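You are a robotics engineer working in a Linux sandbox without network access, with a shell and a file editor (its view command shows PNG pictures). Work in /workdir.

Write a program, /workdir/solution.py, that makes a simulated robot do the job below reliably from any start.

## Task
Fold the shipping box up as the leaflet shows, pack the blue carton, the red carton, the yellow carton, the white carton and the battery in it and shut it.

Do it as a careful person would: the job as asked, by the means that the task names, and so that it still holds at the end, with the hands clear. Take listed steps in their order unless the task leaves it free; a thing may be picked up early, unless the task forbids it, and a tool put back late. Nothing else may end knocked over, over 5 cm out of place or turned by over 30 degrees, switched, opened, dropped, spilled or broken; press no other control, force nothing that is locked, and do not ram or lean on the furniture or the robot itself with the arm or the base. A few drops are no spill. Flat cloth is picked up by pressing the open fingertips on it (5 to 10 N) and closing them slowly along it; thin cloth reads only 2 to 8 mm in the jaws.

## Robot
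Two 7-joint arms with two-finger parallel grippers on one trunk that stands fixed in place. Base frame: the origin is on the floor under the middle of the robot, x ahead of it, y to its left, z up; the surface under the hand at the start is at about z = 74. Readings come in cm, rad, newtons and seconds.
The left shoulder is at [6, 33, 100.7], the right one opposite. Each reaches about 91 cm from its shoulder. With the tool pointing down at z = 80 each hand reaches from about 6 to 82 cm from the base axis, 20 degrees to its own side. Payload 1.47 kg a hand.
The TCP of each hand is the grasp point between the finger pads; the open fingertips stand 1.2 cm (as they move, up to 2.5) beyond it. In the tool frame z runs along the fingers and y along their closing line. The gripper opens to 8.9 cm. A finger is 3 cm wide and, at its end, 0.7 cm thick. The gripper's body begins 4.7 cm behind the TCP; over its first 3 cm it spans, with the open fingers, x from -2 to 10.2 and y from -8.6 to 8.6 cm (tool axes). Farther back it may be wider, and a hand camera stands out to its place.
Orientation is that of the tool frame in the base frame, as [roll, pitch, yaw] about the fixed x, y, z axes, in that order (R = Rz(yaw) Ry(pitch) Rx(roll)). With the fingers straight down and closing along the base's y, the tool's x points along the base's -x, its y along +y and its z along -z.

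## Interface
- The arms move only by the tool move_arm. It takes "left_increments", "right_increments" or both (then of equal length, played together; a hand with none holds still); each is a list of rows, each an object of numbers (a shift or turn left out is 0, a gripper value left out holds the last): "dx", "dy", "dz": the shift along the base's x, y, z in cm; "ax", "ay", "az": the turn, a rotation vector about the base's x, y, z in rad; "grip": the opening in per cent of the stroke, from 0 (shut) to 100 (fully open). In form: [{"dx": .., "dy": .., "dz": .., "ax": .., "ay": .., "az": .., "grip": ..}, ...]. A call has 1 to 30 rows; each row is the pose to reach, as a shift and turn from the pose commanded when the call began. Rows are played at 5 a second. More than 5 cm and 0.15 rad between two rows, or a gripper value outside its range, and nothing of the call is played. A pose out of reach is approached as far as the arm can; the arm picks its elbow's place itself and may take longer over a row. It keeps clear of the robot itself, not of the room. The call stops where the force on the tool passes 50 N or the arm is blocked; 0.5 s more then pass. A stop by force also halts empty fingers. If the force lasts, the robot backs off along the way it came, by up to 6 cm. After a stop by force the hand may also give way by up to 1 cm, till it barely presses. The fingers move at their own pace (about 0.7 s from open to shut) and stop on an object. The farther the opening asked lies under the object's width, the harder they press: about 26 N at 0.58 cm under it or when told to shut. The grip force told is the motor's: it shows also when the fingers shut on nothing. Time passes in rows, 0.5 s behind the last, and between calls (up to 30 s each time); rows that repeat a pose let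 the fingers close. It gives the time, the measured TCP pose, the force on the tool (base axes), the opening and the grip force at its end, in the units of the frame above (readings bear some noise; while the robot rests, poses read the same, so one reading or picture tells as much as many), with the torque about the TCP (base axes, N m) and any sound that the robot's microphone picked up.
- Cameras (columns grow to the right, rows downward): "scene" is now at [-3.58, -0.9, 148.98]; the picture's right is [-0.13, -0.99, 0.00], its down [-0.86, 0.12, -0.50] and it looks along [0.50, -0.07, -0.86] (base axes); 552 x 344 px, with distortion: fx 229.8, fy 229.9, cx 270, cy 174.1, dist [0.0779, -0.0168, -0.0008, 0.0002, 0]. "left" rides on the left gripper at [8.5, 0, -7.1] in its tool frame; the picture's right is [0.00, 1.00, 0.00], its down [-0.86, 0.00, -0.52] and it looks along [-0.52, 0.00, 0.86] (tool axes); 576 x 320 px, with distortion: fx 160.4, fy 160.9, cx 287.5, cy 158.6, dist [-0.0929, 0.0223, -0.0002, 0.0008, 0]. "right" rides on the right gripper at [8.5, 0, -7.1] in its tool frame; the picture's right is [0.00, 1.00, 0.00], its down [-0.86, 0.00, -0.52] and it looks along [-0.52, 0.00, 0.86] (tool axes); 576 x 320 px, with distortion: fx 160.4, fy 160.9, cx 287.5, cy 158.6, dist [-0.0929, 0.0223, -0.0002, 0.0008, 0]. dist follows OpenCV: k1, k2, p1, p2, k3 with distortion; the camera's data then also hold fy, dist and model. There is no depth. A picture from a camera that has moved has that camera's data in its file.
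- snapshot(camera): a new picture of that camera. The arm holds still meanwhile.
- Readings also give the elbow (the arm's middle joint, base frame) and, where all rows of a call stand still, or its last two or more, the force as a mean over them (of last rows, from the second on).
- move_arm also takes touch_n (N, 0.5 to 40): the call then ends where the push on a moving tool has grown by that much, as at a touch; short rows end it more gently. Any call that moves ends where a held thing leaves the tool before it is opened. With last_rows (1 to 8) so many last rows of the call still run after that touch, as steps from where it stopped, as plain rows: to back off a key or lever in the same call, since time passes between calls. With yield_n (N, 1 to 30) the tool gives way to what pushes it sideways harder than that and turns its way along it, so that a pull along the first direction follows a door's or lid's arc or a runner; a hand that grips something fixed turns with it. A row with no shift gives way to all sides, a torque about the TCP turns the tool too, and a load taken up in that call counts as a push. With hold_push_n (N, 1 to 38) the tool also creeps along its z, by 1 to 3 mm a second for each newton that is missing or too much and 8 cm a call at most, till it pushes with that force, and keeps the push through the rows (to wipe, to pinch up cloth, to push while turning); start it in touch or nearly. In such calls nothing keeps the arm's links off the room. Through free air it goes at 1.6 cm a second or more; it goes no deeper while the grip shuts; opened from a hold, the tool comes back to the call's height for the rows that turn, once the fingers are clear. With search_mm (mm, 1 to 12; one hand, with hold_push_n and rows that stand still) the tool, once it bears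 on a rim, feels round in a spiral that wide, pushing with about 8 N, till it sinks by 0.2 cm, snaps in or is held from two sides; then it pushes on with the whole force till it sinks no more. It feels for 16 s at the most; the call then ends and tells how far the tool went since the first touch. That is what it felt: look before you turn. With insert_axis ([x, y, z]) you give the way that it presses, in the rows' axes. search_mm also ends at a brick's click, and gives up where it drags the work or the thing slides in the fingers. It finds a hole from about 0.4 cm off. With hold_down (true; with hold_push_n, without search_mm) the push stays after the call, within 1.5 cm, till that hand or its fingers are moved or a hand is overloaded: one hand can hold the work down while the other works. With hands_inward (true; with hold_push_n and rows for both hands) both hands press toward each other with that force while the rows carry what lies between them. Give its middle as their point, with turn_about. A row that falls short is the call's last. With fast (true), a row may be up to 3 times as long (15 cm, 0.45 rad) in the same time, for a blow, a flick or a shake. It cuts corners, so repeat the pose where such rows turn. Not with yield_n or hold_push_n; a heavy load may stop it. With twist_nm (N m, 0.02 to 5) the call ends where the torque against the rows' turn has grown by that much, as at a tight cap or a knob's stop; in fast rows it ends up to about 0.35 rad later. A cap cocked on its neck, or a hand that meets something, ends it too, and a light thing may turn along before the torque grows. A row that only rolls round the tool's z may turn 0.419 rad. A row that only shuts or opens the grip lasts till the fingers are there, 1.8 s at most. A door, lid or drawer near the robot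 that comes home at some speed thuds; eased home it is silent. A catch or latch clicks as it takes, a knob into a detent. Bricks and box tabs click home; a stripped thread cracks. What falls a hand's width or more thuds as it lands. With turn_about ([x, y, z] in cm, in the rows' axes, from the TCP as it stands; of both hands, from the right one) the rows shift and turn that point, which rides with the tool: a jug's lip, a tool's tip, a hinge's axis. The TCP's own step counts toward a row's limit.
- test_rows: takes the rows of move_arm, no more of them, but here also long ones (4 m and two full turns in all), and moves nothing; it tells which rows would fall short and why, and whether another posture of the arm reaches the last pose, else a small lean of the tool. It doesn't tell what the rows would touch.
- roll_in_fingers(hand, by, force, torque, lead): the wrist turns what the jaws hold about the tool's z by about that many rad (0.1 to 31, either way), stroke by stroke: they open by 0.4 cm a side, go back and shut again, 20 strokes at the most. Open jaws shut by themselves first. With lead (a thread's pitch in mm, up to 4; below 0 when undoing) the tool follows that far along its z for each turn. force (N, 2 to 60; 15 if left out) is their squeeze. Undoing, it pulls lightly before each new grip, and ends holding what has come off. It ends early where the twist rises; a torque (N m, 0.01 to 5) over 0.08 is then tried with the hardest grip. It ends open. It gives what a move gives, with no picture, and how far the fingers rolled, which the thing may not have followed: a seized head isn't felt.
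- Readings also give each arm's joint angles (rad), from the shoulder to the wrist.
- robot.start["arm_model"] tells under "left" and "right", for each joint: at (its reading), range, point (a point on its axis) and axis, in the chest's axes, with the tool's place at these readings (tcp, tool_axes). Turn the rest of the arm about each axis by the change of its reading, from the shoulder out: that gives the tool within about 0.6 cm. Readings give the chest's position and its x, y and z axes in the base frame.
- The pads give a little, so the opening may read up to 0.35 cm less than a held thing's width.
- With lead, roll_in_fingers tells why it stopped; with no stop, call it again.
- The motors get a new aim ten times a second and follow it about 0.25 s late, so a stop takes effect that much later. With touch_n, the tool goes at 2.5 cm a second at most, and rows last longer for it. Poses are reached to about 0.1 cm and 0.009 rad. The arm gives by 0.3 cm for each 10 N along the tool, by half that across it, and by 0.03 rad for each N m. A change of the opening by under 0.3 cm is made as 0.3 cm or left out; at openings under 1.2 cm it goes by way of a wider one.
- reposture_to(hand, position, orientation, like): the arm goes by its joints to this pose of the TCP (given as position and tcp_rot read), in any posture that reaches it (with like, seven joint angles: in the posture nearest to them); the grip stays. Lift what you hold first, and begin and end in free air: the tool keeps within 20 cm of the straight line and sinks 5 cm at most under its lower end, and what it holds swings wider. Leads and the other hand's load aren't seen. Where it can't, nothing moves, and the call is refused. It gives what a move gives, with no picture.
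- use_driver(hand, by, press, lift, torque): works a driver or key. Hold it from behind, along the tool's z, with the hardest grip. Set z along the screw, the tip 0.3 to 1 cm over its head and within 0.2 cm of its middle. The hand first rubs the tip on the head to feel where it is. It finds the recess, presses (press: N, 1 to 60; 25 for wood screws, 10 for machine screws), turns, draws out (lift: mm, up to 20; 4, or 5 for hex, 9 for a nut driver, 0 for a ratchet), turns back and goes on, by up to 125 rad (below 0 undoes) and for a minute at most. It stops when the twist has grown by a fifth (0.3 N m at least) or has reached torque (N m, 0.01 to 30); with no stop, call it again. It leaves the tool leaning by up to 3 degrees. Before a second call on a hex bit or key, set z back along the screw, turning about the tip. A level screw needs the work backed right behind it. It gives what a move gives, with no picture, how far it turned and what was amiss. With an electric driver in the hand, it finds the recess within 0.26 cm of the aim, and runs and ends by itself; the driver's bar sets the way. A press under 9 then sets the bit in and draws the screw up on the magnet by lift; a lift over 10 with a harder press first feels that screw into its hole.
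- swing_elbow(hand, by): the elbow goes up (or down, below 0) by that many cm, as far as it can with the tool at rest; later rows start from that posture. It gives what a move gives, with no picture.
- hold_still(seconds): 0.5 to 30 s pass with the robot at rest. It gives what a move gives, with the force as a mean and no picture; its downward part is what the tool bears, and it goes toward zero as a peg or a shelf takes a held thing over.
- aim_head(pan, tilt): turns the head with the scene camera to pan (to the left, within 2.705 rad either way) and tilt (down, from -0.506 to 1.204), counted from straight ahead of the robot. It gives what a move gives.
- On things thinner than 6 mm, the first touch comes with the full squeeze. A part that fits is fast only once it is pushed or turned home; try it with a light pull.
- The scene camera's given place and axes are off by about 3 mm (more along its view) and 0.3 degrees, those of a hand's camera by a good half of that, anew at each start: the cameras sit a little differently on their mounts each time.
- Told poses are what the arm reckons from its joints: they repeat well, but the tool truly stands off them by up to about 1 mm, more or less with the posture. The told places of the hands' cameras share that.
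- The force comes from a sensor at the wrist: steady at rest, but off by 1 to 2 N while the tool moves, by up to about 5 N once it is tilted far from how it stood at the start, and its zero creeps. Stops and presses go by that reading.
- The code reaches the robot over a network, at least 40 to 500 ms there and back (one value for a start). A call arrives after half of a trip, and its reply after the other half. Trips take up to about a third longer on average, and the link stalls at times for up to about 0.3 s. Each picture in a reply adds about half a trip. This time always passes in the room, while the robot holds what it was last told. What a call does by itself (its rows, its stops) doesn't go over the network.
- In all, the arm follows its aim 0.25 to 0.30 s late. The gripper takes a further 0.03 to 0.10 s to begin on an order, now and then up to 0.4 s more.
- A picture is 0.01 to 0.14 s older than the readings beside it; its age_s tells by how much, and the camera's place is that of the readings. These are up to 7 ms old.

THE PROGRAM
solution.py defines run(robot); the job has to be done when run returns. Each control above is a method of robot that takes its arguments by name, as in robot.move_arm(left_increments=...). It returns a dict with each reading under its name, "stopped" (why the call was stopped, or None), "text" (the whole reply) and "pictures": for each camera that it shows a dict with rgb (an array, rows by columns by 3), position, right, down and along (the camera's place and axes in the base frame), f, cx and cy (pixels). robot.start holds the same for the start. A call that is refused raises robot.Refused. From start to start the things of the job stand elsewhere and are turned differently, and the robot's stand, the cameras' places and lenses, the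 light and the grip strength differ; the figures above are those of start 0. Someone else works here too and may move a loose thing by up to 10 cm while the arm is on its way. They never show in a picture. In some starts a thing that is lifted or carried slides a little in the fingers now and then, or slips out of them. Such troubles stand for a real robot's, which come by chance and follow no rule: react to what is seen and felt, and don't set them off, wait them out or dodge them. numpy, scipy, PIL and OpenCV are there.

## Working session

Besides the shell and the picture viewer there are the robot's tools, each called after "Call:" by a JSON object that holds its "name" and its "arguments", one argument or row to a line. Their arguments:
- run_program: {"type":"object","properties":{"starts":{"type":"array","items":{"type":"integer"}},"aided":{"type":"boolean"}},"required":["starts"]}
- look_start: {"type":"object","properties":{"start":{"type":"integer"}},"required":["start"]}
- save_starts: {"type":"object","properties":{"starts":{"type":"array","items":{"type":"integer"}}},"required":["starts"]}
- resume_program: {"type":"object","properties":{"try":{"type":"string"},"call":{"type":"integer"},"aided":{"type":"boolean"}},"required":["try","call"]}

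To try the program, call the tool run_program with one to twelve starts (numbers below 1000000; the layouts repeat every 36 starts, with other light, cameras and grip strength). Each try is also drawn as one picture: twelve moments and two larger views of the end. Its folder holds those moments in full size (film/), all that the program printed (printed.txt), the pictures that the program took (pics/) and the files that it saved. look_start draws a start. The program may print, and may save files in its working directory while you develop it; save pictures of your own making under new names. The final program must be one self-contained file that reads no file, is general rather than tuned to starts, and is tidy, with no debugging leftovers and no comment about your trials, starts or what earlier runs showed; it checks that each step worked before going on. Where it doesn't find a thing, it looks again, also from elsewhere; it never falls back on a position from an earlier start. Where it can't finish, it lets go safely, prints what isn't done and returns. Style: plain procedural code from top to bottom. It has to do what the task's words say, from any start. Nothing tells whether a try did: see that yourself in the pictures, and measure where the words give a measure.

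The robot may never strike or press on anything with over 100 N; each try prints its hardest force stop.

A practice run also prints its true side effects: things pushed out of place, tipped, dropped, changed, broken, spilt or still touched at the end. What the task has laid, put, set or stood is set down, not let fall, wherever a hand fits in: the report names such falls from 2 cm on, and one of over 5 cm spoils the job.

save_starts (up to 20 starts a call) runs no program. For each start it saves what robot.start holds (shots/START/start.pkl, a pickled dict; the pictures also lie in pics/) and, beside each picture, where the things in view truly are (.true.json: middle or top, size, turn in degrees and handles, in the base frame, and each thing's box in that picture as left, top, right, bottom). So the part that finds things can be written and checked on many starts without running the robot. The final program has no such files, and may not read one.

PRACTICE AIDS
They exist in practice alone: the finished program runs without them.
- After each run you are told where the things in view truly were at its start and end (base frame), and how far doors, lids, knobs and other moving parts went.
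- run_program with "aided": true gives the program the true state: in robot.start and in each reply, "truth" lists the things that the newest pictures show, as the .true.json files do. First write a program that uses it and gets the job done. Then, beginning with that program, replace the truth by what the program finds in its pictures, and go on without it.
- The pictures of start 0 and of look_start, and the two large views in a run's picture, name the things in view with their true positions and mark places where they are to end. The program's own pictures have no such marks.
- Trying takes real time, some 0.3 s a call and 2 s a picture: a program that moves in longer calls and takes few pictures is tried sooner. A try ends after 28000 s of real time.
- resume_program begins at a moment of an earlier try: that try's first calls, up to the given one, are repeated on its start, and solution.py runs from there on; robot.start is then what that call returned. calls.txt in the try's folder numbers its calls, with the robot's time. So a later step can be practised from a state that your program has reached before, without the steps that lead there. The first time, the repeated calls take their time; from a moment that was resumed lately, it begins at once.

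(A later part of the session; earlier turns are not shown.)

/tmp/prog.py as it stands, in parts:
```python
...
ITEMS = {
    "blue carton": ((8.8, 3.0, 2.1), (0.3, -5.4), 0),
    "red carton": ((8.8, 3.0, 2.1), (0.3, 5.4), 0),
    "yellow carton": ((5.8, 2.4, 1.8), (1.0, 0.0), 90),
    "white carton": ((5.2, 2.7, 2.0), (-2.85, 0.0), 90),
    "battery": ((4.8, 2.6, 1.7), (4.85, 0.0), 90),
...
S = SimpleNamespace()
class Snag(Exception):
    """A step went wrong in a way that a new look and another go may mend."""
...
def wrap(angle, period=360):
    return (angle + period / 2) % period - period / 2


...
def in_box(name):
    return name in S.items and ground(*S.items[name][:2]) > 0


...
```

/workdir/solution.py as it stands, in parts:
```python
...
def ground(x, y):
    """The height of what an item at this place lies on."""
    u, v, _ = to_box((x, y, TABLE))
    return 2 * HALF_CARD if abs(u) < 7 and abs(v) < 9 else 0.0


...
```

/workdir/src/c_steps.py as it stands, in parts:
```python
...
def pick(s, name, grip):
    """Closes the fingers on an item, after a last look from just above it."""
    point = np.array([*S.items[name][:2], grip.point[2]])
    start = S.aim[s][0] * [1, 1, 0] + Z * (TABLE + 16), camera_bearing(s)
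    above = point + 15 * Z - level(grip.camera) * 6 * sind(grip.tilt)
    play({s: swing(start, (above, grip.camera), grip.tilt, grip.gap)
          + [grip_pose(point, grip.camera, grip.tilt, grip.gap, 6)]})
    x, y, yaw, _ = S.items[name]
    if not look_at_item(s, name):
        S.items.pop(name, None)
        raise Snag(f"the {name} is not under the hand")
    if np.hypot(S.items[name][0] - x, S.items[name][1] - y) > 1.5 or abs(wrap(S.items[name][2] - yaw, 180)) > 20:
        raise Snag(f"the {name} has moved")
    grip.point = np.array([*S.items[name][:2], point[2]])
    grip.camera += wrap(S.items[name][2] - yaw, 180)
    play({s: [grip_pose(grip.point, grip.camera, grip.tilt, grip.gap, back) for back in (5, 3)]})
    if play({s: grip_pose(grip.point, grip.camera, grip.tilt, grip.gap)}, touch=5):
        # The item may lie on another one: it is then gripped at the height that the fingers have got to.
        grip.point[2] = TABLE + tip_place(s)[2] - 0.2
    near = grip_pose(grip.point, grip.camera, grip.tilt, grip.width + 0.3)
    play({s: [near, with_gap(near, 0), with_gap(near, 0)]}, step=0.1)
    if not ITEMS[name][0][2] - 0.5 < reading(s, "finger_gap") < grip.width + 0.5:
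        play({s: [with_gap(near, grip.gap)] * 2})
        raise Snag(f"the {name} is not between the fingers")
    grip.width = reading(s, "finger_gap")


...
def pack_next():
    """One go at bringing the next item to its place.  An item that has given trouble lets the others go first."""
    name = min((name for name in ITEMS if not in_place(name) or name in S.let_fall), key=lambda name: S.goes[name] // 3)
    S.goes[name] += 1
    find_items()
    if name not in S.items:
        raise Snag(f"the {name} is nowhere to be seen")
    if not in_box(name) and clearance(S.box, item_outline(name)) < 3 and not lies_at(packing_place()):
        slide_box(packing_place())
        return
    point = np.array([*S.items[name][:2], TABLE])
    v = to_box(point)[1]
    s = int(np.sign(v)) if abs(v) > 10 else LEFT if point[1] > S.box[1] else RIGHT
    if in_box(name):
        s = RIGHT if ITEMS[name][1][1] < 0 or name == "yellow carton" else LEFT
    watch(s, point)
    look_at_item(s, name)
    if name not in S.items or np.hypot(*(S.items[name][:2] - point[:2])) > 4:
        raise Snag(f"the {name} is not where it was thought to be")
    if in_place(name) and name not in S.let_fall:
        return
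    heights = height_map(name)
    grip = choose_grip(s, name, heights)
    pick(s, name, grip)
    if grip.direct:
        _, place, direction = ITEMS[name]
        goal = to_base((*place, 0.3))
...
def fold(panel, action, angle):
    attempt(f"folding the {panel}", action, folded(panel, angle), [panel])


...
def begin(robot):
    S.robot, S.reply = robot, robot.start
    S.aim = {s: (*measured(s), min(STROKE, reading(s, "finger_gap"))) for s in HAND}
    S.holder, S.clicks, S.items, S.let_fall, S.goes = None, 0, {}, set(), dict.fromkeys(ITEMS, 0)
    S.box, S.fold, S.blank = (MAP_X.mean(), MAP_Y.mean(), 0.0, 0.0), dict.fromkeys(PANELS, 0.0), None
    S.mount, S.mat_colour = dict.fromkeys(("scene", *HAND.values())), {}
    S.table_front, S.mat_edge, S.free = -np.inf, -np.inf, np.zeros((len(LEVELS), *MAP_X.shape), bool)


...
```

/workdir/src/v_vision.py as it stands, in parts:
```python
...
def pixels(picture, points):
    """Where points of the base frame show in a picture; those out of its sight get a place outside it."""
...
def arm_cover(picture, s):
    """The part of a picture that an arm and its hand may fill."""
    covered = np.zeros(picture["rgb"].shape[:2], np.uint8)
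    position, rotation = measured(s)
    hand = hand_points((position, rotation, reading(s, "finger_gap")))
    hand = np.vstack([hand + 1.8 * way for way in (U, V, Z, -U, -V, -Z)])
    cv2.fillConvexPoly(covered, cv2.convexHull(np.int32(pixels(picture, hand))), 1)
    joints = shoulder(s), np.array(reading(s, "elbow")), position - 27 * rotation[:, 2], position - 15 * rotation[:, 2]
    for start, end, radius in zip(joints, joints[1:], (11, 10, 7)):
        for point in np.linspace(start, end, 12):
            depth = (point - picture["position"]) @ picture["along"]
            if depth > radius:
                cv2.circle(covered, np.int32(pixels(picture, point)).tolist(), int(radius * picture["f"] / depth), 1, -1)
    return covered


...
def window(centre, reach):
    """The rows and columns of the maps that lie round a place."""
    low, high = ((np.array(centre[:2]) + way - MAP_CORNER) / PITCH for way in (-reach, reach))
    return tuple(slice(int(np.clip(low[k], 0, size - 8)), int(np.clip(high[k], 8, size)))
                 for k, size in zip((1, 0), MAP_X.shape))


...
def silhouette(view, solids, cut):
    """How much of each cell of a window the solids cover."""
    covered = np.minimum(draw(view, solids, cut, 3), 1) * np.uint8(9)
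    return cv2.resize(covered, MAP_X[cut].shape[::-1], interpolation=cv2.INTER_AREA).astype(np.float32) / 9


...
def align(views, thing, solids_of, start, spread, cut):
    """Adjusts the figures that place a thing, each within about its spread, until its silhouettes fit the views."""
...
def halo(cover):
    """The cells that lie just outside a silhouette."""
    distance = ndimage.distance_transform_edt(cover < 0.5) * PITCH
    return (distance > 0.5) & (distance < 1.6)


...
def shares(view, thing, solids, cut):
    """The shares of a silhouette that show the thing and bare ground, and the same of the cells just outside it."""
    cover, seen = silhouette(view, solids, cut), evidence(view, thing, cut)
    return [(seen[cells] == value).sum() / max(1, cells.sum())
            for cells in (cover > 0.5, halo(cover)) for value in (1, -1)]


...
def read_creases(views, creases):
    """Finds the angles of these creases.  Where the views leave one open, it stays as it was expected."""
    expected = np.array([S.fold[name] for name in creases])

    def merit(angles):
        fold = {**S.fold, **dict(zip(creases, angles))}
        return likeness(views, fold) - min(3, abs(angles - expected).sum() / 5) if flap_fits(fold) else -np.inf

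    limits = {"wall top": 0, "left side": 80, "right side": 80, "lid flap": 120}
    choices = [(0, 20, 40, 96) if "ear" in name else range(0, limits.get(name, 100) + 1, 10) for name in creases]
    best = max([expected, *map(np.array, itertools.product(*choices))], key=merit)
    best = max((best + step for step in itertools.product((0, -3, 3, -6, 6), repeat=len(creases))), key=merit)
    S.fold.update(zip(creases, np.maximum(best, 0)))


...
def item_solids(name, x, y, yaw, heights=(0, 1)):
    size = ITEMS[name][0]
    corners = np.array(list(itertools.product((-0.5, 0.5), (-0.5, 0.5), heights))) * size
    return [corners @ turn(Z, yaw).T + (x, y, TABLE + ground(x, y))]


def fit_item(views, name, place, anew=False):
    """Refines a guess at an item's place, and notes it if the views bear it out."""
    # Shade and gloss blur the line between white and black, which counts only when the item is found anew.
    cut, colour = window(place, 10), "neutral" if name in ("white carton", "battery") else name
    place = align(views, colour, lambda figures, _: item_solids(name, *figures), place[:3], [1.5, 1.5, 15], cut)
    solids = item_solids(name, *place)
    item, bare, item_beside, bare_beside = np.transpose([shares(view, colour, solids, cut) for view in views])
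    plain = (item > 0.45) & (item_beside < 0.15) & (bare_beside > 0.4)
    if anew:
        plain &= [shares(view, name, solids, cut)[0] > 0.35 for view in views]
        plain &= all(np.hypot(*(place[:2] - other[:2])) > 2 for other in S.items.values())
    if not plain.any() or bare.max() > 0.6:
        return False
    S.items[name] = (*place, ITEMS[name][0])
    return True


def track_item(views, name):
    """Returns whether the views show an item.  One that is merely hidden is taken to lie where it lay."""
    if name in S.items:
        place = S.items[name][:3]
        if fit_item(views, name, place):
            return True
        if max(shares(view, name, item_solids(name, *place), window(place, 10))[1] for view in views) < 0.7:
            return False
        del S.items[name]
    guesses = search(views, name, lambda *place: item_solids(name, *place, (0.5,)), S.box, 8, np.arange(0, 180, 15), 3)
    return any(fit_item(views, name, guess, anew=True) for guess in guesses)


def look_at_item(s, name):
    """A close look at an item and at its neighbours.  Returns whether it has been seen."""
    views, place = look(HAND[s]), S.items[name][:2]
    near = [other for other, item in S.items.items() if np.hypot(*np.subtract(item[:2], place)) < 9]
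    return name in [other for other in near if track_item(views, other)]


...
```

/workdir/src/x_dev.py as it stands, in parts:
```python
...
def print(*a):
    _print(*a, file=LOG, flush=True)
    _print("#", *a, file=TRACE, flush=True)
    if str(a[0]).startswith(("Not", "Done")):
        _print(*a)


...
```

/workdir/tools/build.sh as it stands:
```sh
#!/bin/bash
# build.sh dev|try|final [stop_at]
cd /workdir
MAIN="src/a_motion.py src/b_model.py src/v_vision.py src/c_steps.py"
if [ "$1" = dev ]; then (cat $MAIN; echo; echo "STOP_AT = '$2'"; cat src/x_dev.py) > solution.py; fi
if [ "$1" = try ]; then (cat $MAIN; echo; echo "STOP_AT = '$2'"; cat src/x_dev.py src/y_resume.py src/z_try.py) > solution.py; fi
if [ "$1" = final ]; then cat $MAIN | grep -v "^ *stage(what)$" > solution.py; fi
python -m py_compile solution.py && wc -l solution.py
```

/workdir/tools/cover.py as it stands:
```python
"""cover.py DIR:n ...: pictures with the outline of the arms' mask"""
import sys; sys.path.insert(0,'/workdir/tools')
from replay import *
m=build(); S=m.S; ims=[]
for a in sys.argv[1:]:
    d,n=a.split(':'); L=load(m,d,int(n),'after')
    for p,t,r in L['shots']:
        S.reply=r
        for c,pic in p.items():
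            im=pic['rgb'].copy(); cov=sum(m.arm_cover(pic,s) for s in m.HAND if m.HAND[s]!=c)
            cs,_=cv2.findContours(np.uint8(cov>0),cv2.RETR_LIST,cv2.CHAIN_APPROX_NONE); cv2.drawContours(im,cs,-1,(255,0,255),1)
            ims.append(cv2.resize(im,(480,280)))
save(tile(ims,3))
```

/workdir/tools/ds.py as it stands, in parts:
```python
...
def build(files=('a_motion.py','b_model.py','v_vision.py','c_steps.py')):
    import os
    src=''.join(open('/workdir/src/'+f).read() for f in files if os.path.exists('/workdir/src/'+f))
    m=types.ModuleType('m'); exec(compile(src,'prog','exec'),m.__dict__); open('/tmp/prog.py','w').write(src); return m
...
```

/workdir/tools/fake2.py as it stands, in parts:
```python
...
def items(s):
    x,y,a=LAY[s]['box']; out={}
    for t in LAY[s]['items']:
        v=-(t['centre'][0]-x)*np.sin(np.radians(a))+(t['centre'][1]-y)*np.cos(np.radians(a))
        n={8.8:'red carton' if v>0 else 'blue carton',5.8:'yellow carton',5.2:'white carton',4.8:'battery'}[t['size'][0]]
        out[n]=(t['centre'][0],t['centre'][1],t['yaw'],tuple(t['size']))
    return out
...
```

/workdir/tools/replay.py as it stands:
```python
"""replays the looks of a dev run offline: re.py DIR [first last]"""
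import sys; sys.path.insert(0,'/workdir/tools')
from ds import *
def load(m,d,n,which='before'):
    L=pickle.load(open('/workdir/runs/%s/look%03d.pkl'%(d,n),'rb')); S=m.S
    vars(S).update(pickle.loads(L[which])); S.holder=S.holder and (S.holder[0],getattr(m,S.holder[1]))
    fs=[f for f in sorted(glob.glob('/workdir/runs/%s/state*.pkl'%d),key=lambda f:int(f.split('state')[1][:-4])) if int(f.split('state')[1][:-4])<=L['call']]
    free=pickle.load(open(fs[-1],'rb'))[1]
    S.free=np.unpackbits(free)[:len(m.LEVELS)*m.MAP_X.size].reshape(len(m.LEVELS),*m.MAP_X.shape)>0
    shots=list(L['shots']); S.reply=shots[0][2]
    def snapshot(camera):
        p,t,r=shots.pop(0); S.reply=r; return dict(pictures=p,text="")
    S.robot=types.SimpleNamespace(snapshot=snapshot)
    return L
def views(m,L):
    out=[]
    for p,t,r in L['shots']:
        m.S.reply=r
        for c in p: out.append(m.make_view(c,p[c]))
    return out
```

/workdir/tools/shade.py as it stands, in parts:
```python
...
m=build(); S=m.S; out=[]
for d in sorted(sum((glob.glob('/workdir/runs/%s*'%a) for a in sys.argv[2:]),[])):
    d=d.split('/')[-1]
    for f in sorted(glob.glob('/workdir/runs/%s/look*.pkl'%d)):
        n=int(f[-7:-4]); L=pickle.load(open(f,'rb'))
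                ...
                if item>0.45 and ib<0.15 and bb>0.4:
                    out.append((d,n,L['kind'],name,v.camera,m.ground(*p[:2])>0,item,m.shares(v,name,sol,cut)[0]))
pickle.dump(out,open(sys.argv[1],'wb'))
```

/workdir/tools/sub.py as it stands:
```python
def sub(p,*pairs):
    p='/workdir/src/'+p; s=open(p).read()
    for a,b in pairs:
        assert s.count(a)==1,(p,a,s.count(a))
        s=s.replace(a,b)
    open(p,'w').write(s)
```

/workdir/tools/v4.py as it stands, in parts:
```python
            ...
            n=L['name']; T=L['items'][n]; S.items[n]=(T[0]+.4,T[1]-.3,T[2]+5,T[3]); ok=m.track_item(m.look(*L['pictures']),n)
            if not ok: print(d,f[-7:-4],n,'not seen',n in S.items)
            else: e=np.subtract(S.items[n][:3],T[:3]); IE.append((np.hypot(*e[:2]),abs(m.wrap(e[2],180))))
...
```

View /workdir/view/a.png

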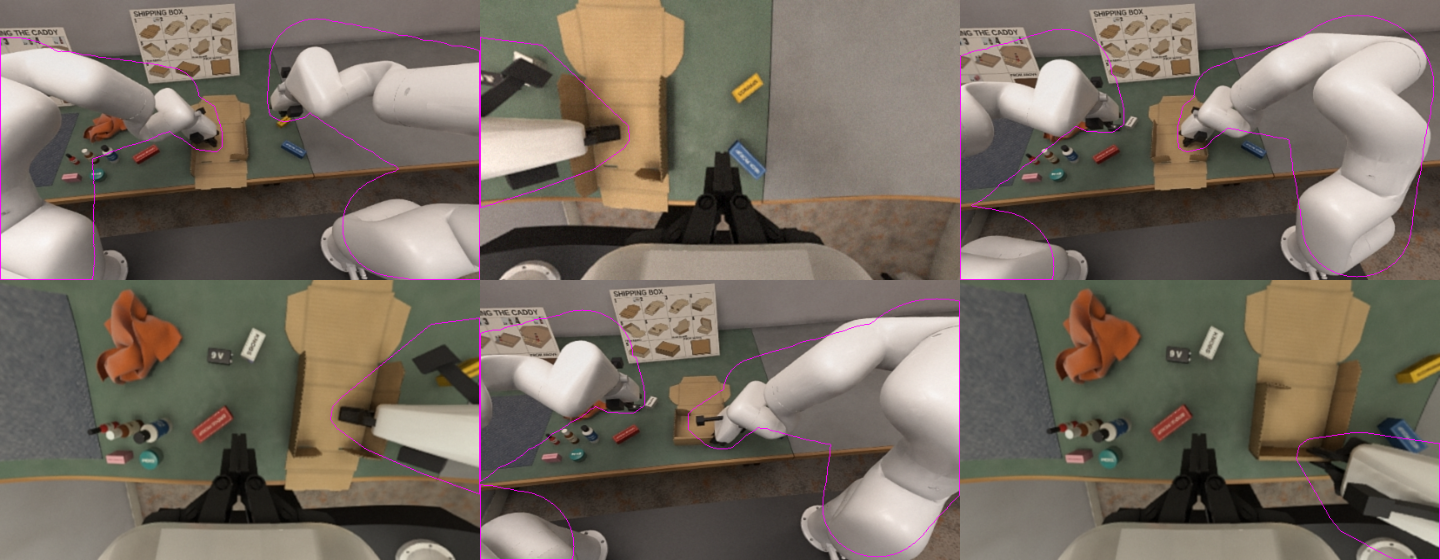

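```bash
cd /workdir; export OMP_NUM_THREADS=1; python - <<'P'
s=open('tools/shade.py').read()
s=s.replace("item,m.shares(v,name,sol,cut)[0]))","item,m.shares(v,name,sol,cut)[0],np.percentile(v.light[cut][(m.silhouette(v,sol,cut)>0.5)&v.masks['neutral'][cut]],[10,25,50,75]),np.percentile(v.light[cut][m.halo(m.silhouette(v,sol,cut))&v.masks['table'][cut]],50) if (m.halo(m.silhouette(v,sol,cut))&v.masks['table'][cut]).any() else 0))")
open('tools/shade.py','w').write(s)
P
(python tools/shade.py /tmp/sh1.pkl 080 074 &  python tools/shade.py /tmp/sh2.pkl 081 075 087; wait); python - <<'P'
import pickle,numpy as np,collections
o=pickle.load(open('/tmp/sh1.pkl','rb'))+pickle.load(open('/tmp/sh2.pkl','rb'))
g=collections.defaultdict(list)
for d,n,k,name,c,inb,item,own,q,h in o: g[name,inb,k,c=='scene'].append((*q,h))
for k in sorted(g):
    a=np.array(g[k]); pc=[50,99,100] if k[0]=='battery' else [50,1,0]
    print(k,len(a),'median',np.percentile(a[:,2],pc).round(2),'q75',np.percentile(a[:,3],pc).round(2),'med-halo',np.percentile(a[:,2]-a[:,4],pc).round(2))
P
```

```text
('battery', False, 'look_at_box', False) 756 median [-0.54 -0.05  0.  ] q75 [-0.34  0.08  0.13] med-halo [-0.48  0.07  0.1 ]
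('battery', False, 'look_at_box', True) 373 median [-0.44 -0.28 -0.25] q75 [-0.17  0.02  0.04] med-halo [-0.38 -0.23 -0.22]
('battery', False, 'look_at_item', False) 240 median [-0.51 -0.06  0.04] q75 [-0.35  0.07  0.15] med-halo [-0.39  0.07  0.14]
('battery', True, 'look_at_box', False) 45 median [-0.32 -0.15 -0.13] q75 [-0.01  0.15  0.16] med-halo [-0.32 -0.15 -0.13]
('battery', True, 'look_at_item', False) 6 median [-0.41 -0.22 -0.22] q75 [-0.23 -0.09 -0.08] med-halo [-0.41 -0.22 -0.22]
('white carton', False, 'look_at_box', False) 666 median [ 0.52 -0.16 -0.34] q75 [ 0.62  0.24 -0.07] med-halo [ 0.59 -0.03 -0.1 ]
('white carton', False, 'look_at_box', True) 344 median [0.49 0.27 0.25] q75 [0.6  0.44 0.41] med-halo [0.56 0.37 0.31]
('white carton', False, 'look_at_item', False) 201 median [ 0.46 -0.1  -0.39] q75 [ 0.59  0.29 -0.31] med-halo [ 0.63  0.02 -0.16]
('white carton', True, 'look_at_box', False) 76 median [0.54 0.35 0.33] q75 [0.63 0.46 0.44] med-halo [0.54 0.35 0.33]
('white carton', True, 'look_at_item', False) 22 median [0.54 0.33 0.33] q75 [0.63 0.45 0.45] med-halo [0.54 0.33 0.33]
```

```bash
cd /workdir/tools; export OMP_NUM_THREADS=1; cat > /tmp/e.py <<'E'
from sub import sub
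sub('v_vision.py',
('''def fit_item(views, name, place, anew=False):
    """Refines a guess at an item's place, and notes it if the views bear it out."""
    # Shade and gloss blur the line between white and black, which counts only when the item is found anew.
    cut, colour = window(place, 10), "neutral" if name in ("white carton", "battery") else name
''','''def distance_to(name, place):
    return np.hypot(*np.subtract(S.items[name][:2], place[:2])) if name in S.items else np.inf


def fit_item(views, name, place):
    """Refines a guess at an item's place, and notes it if the views bear it out."""
    twin = {"white carton": "battery", "battery": "white carton"}.get(name)
    cut, colour = window(place, 10), "neutral" if twin else name
'''),
('''    if anew:
        plain &= [shares(view, name, solids, cut)[0] > 0.35 for view in views]
        plain &= all(np.hypot(*(place[:2] - other[:2])) > 2 for other in S.items.values())
''','''    # On the table, shade and gloss blur the line between white and black: an item that has not moved is spared the test.
    if twin and (in_box(name) or distance_to(name, place) > 1.2):
        plain &= [shares(view, name, solids, cut)[0] > 0.35 for view in views]
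        plain &= in_box(twin) or distance_to(twin, place) > 2
'''),
('''    return any(fit_item(views, name, guess, anew=True) for guess in guesses)
''','''    return any(fit_item(views, name, guess) for guess in guesses
               if all(np.hypot(*(guess[:2] - place)) > 3 for place in S.ruled_out[name]))
'''),
('''    near = [other for other, item in S.items.items() if np.hypot(*np.subtract(item[:2], place)) < 9]
''','''    near = [other for other in S.items if distance_to(other, place) < 9]
'''),
('''                cv2.circle(covered, np.int32(pixels(picture, point)).tolist(), int(radius * picture["f"] / depth), 1, -1)
''','''                centre = np.int32(pixels(picture, point)).tolist()
                cv2.circle(covered, centre, int(radius * picture["f"] / depth), 1, -1)
'''))
sub('c_steps.py',
('''    x, y, yaw, _ = S.items[name]
    if not look_at_item(s, name):
        S.items.pop(name, None)
        raise Snag(f"the {name} is not under the hand")
    if np.hypot(S.items[name][0] - x, S.items[name][1] - y) > 1.5 or abs(wrap(S.items[name][2] - yaw, 180)) > 20:
''','''    yaw = S.items[name][2]
    if not look_at_item(s, name):
        S.items.pop(name, None)
        S.ruled_out[name].append(point[:2])
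        raise Snag(f"the {name} is not under the hand")
    if distance_to(name, point) > 1.5 or abs(wrap(S.items[name][2] - yaw, 180)) > 20:
'''),
('''    if name not in S.items:
        raise Snag(f"the {name} is nowhere to be seen")
''','''    if name not in S.items:
        S.ruled_out[name].clear()
        raise Snag(f"the {name} is nowhere to be seen")
'''),
('''    if name not in S.items or np.hypot(*(S.items[name][:2] - point[:2])) > 4:
''','''    if distance_to(name, point) > 4:
        S.ruled_out[name].append(point[:2])
'''),
('''    S.holder, S.clicks, S.items, S.let_fall, S.goes = None, 0, {}, set(), dict.fromkeys(ITEMS, 0)
''','''    S.holder, S.clicks = None, 0
    S.items, S.ruled_out, S.let_fall, S.goes = {}, {name: [] for name in ITEMS}, set(), dict.fromkeys(ITEMS, 0)
'''))
sub('v_vision.py',("    # On the table, shade and gloss blur the line between white and black: an item that has not moved is spared the test.\n","    # Shade on the table blurs the line between white and black, so an item that has not moved is spared that test.\n"))
E
PYTHONPATH=. python /tmp/e.py; cd ..
sed -i 's/    vars(S).update(pickle.loads(L\[which\]));/    S.ruled_out={k:[] for k in m.ITEMS}; vars(S).update(pickle.loads(L[which]));/' tools/replay.py
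cat > tools/retrack.py <<'E'
"""retrack.py RUN...: redoes all looks of dev runs and prints where items come out differently"""
import sys; sys.path.insert(0,'/workdir/tools')
from replay import *
m=build(); S=m.S; n_all=0
for d in sorted(sum((glob.glob('/workdir/runs/%s*'%a) for a in sys.argv[1:]),[])):
    d=d.split('/')[-1]; last={}
    for f in sorted(glob.glob('/workdir/runs/%s/look*.pkl'%d)):
        n=int(f[-7:-4]); L=pickle.load(open(f,'rb'))
        if L['kind']=='survey' or not L['shots']: continue
        L=load(m,d,n); A=pickle.loads(L['after'])
        for _,T,_ in L['shots']:
            for t in (T.get('things',T) if isinstance(T,dict) else T):
                if t['name'] in ('carton','battery') and max(t['size'])<8: last[max(t['size'])]=t['centre']
        n_all+=1; res=None
        try: res=getattr(m,L['kind'])(*L['args'])
        except m.Snag as e:
            if not L['failed']: print(d,n,L['tag'],'SNAG',e,flush=True)
            continue
        if res is False: print(d,n,'not seen',L['args'][1],flush=True)
        if np.hypot(*np.subtract(S.box[:2],A['box'][:2]))>0.25: print(d,n,'box differs',np.subtract(S.box,A['box']).round(2),flush=True)
        if L['kind']=='look_at_box':
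            bad={k:(round(S.fold[k]),round(A['fold'][k])) for g in L['args'] for k in g if k!='wall top' and abs(S.fold[k]-A['fold'][k])>6}
            if bad: print(d,n,'folds differ',bad,flush=True)
        for name in m.ITEMS:
            a,b=S.items.get(name),A['items'].get(name); t=last.get(m.ITEMS[name][0][0])
            err=lambda p: None if p is None or t is None else round(float(np.hypot(p[0]-t[0],p[1]-t[1])),1)
            if (a is None)!=(b is None) or a and np.hypot(a[0]-b[0],a[1]-b[1])>0.7: print(d,n,L['kind'],name,'new',a is not None and err(a),'old',b is not None and err(b),flush=True)
print(n_all,'looks')
E
(timeout 560 python tools/retrack.py 087 080 > /tmp/r1.txt 2>&1 & timeout 560 python tools/retrack.py 081 082 > /tmp/r2.txt 2>&1; wait); cat /tmp/r1.txt /tmp/r2.txt | cut -c1-150 | head -70
```

```text
080_start205 44 not seen white carton
080_start205 48 not seen battery
080_start215 44 not seen white carton
080_start215 48 not seen battery
080_start218 3 look_at_box battery new 0.3 old 1.2
080_start218 4 look_at_box battery new 0.3 old 1.2
080_start218 10 look_at_box battery new 0.3 old 1.0
080_start218 11 look_at_box battery new 0.1 old 1.0
080_start218 13 look_at_box battery new 0.2 old 0.8
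080_start218 14 look_at_box battery new 0.2 old 0.8
080_start218 43 not seen white carton
080_start218 47 not seen battery
080_start222 6 look_at_box red carton new None old None
080_start222 6 look_at_box battery new 0.2 old 3.2
080_start222 7 look_at_box battery new 3.2 old 4.1
080_start222 44 not seen white carton
080_start222 48 not seen battery
080_start235 48 not seen battery
080_start240 44 not seen white carton
080_start240 48 not seen battery
080_start243 43 not seen white carton
080_start243 49 not seen battery
080_start243 52 box differs [-0.34  0.01  0.13  0.  ]
080_start243 52 folds differ {'lid flap': (90, 4)}
080_start243 53 folds differ {'lid flap': (90, 0)}
080_start249 3 look_at_box battery new 0.3 old 0.8
080_start249 4 look_at_box battery new 0.3 old 0.8
080_start249 10 look_at_box battery new 0.3 old 1.0
080_start249 11 look_at_box battery new 0.3 old 1.0
080_start249 44 not seen white carton
080_start266 44 not seen white carton
080_start266 48 not seen battery
080_start268 44 not seen white carton
080_start272 43 not seen white carton
080_start272 47 not seen battery
080_start46 51 not seen white carton
080_start46 55 not seen battery
087_start315 9 look_at_box white carton new 0.3 old 4.0
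087_start315 28 look_at_box white carton new 4.0 old 2.7
655 looks
081_start100 44 not seen white carton
081_start102 43 not seen white carton
081_start102 47 not seen battery
081_start104 43 not seen white carton
081_start104 47 not seen battery
081_start75 44 not seen white carton
081_start75 48 not seen battery
081_start76 30 look_at_box battery new 0.8 old 0.1
081_start76 46 not seen white carton
081_start76 50 not seen battery
081_start79 3 look_at_box battery new 0.1 old 1.0
081_start79 4 look_at_box battery new 0.1 old 1.0
081_start79 44 not seen white carton
081_start79 48 not seen battery
081_start83 3 look_at_box battery new 0.1 old 3.6
081_start83 4 look_at_box white carton new 0.2 old 0.8
081_start83 10 look_at_box battery new 0.1 old 3.8
081_start83 44 not seen white carton
081_start83 48 not seen battery
081_start85 14 look_at_box white carton new 0.3 old 0.6
081_start85 44 not seen white carton
081_start85 54 not seen battery
081_start87 13 look_at_box battery new 0.1 old 1.3
081_start87 14 look_at_box battery new 0.2 old 1.8
081_start87 44 not seen white carton
081_start87 48 not seen battery
081_start89 6 look_at_box battery new 0.3 old 0.8
081_start89 8 look_at_box battery new 1.3 old 2.0
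081_start89 44 not seen white carton
081_start89 48 not seen battery
```

```bash
cd /workdir; export OMP_NUM_THREADS=1; python tools/cover.py 081_start75:44 081_start75:48 081_start100:44; python - <<'P'
import cv2
im=cv2.imread('/workdir/view/a.png'); cv2.imwrite('/workdir/view/a.png',cv2.resize(im,None,fx=0.8,fy=0.8))
P
```

```text
(no output)
```

View /workdir/view/a.png

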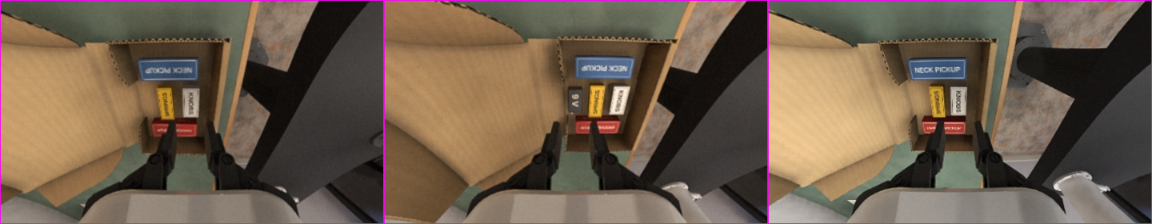

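```bash
cd /workdir/tools; export OMP_NUM_THREADS=1; cat > /tmp/e.py <<'E'
from sub import sub
sub('v_vision.py',
('''    cv2.fillConvexPoly(covered, cv2.convexHull(np.int32(pixels(picture, hand))), 1)
''','''    hand = hand[(hand - picture["position"]) @ picture["along"] > 3]
    if len(hand):
        cv2.fillConvexPoly(covered, cv2.convexHull(np.int32(pixels(picture, hand))), 1)
'''))
E
PYTHONPATH=. python /tmp/e.py; cd ..
(timeout 570 python tools/retrack.py 087 080 > /tmp/r1.txt 2>&1 & timeout 570 python tools/retrack.py 081 082 > /tmp/r2.txt 2>&1; wait); cat /tmp/r1.txt /tmp/r2.txt | awk '!($(NF-3)=="new" && $(NF-2)+0<0.5 && $(NF-2)!="False" && $(NF-2)!="None")' | cut -c1-150 | head -50
```

```text
080_start222 6 look_at_box red carton new None old None
080_start222 7 look_at_box battery new 3.2 old 4.1
080_start243 52 box differs [-0.34  0.01  0.13  0.  ]
080_start243 52 folds differ {'lid flap': (90, 4)}
080_start243 53 folds differ {'lid flap': (90, 0)}
087_start315 28 look_at_box white carton new 4.0 old 2.7awk: cmd. line:1: (FILENAME=- FNR=19) fatal: attempt to access field -1
```

```bash
cd /workdir; export OMP_NUM_THREADS=1; tail -1 /tmp/r1.txt; cat /tmp/r2.txt | cut -c1-120 | grep -v "new 0\.[0-4] "; (timeout 570 python tools/retrack.py 074 > /tmp/r1.txt 2>&1 & timeout 570 python tools/retrack.py 075 > /tmp/r2.txt 2>&1; wait); cat /tmp/r1.txt /tmp/r2.txt | grep -v "new 0\.[0-4] " | cut -c1-130 | head -50
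```

```text
655 looks
081_start76 30 look_at_box battery new 0.8 old 0.1
081_start89 8 look_at_box battery new 1.3 old 2.0
643 looks
074_start0 51 not seen battery
074_start20 22 folds differ {'lid flap': (44, 14)}
074_start20 23 folds differ {'lid flap': (52, 10)}
074_start20 24 folds differ {'lid flap': (53, 21)}
074_start20 25 folds differ {'lid flap': (54, 19)}
074_start20 26 folds differ {'lid flap': (53, 18)}
074_start23 3 look_at_box white carton new 1.0 old 0.1
074_start23 4 look_at_box white carton new 0.9 old 0.1
074_start30 14 folds differ {'inner wall': (27, 20)}
602 looks
583 looks
```

```bash
cd /workdir; export OMP_NUM_THREADS=1; grep -n -A6 -B6 "L51 " runs/074_start0/log.txt | cut -c1-140; python - <<'P'
import sys; sys.path.insert(0,'/workdir/tools')
from replay import *
m=build(); S=m.S
L=load(m,'074_start0',51); vs=views(m,L); name='battery'; print(L['failed'], L['args'])
place=S.items[name][:3]; cut=m.window(place,10)
p=m.align(vs,'neutral',lambda f,_: m.item_solids(name,*f),place,[1.5,1.5,15],cut); sol=m.item_solids(name,*p)
print(np.round(place,1),p.round(1),m.in_box(name),np.round(m.shares(vs[0],'neutral',sol,cut),2),np.round(m.shares(vs[0],name,sol,cut),2))
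P
```

```text
70-   L46 white carton [17.7 32.7] 56 whi:0.1/1
71-   L47 white carton [-2.7 -0. ] 90 whi:0.2/-0
72-   L48 box 43.5 2.6 -15 err 0.01 0.06 0.2 bw=39 flap=58 llw=57 rlw=56
73-== packing the items  (call 304, t=611)
74-   L49 battery [15.2 21.1] -32 bat:0.5/12
75-   L50 battery [15.3 20.9] -51 bat:0.3/-8
76:   L51 battery [ 4.8 -0. ] -90 bat:0.4/-1
77-packing the items: the battery is not where it was set down
78-   L52 box 43.5 2.6 -15 err 0.03 0.08 0.1 bw=39 flap=59 llw=58 rlw=56
79-== squaring the box  (call 323, t=645)
80-   L53 box 43.7 2.5 -15 err 0.00 0.14 0.2 bw=39 flap=58 llw=58 rlw=56
81-   L54 box 42.6 -0.5 -0 err 0.01 0.05 -0.1 bw=39 flap=58 llw=58 rlw=56
82-== lowering the wings into the box  (call 335, t=665)
False (1, 'battery')
[  48.2    1.3 -104.8] [  48.3    1.2 -104.2] True [0.74 0.17 0.01 0.36] [0.69 0.17 0.01 0.36]
```

```bash
cd /workdir; export OMP_NUM_THREADS=1; cat > tools/setdown.py <<'E'
import sys; sys.path.insert(0,'/workdir/tools')
from replay import *
import collections
m=build(); S=m.S; g=collections.defaultdict(list)
for d in sorted(sum((glob.glob('/workdir/runs/%s*'%a) for a in sys.argv[1:]),[])):
    d=d.split('/')[-1]
    for f in sorted(glob.glob('/workdir/runs/%s/look*.pkl'%d))[25:]:
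        n=int(f[-7:-4]); L=pickle.load(open(f,'rb'))
        if L['kind']!='look_at_item': continue
        L=load(m,d,n); name=L['args'][1]
        if not m.in_box(name): continue
        vs=views(m,L); place=S.items[name][:3]; cut=m.window(place,10); c='neutral' if name in('battery','white carton') else name
        p=m.align(vs,c,lambda f,_: m.item_solids(name,*f),place,[1.5,1.5,15],cut); sol=m.item_solids(name,*p)
        g[name].append([*m.shares(vs[0],c,sol,cut),m.shares(vs[0],name,sol,cut)[0]])
for k,a in g.items():
    a=np.array(a); print(k,len(a),'item',np.sort(a[:,0])[:3].round(2),'beside',np.sort(a[:,2])[-2:].round(2),'bare beside',np.sort(a[:,3])[:5].round(2),'own',np.sort(a[:,4])[:3].round(2))
E
python tools/setdown.py 074 075 080 081
```

```text
blue carton 46 item [0.63 0.66 0.67] beside [0. 0.] bare beside [0.72 0.72 0.72 0.73 0.73] own [0.63 0.66 0.67]
red carton 46 item [0.84 0.85 0.86] beside [0. 0.] bare beside [0.69 0.7  0.7  0.7  0.71] own [0.84 0.85 0.86]
yellow carton 48 item [0.9 0.9 0.9] beside [0. 0.] bare beside [0.5  0.51 0.51 0.52 0.52] own [0.9 0.9 0.9]
white carton 46 item [0.86 0.88 0.89] beside [0.05 0.05] bare beside [0.45 0.45 0.46 0.46 0.46] own [0.46 0.47 0.54]
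battery 46 item [0.65 0.68 0.69] beside [0.03 0.03] bare beside [0.36 0.4  0.43 0.44 0.44] own [0.62 0.63 0.63]
```

```bash
cd /workdir/tools; export OMP_NUM_THREADS=1; cat > /tmp/e.py <<'E'
from sub import sub
sub('v_vision.py',
('''    plain = (item > 0.45) & (item_beside < 0.15) & (bare_beside > 0.4)
''','''    plain = (item > 0.45) & (item_beside < 0.15) & (bare_beside > (0.25 if ground(*place[:2]) else 0.4))
'''),
('''        plain &= [shares(view, name, solids, cut)[0] > 0.35 for view in views]
''','''        plain &= [shares(view, name, solids, cut)[0] > 0.3 for view in views]
'''))
E
PYTHONPATH=. python /tmp/e.py; cd ..; tools/build.sh dev; sed -n '/^def distance_to/,/^def watch(/p' solution.py
```

```text
1834 solution.py
def distance_to(name, place):
    return np.hypot(*np.subtract(S.items[name][:2], place[:2])) if name in S.items else np.inf


def fit_item(views, name, place):
    """Refines a guess at an item's place, and notes it if the views bear it out."""
    twin = {"white carton": "battery", "battery": "white carton"}.get(name)
    cut, colour = window(place, 10), "neutral" if twin else name
    place = align(views, colour, lambda figures, _: item_solids(name, *figures), place[:3], [1.5, 1.5, 15], cut)
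    solids = item_solids(name, *place)
    item, bare, item_beside, bare_beside = np.transpose([shares(view, colour, solids, cut) for view in views])
    plain = (item > 0.45) & (item_beside < 0.15) & (bare_beside > (0.25 if ground(*place[:2]) else 0.4))
    # Shade on the table blurs the line between white and black, so an item that has not moved is spared that test.
    if twin and (in_box(name) or distance_to(name, place) > 1.2):
        plain &= [shares(view, name, solids, cut)[0] > 0.3 for view in views]
        plain &= in_box(twin) or distance_to(twin, place) > 2
    if not plain.any() or bare.max() > 0.6:
        return False
    S.items[name] = (*place, ITEMS[name][0])
    return True


def track_item(views, name):
    """Returns whether the views show an item.  One that is merely hidden is taken to lie where it lay."""
    if name in S.items:
        place = S.items[name][:3]
        if fit_item(views, name, place):
            return True
        if max(shares(view, name, item_solids(name, *place), window(place, 10))[1] for view in views) < 0.7:
            return False
        del S.items[name]
    guesses = search(views, name, lambda *place: item_solids(name, *place, (0.5,)), S.box, 8, np.arange(0, 180, 15), 3)
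    return any(fit_item(views, name, guess) for guess in guesses
               if all(np.hypot(*(guess[:2] - place)) > 3 for place in S.ruled_out[name]))


def look_at_item(s, name):
    """A close look at an item and at its neighbours.  Returns whether it has been seen."""
    views, place = look(HAND[s]), S.items[name][:2]
    near = [other for other in S.items if distance_to(other, place) < 9]
    return name in [other for other in near if track_item(views, other)]


def watch(s, point, height=15):
```

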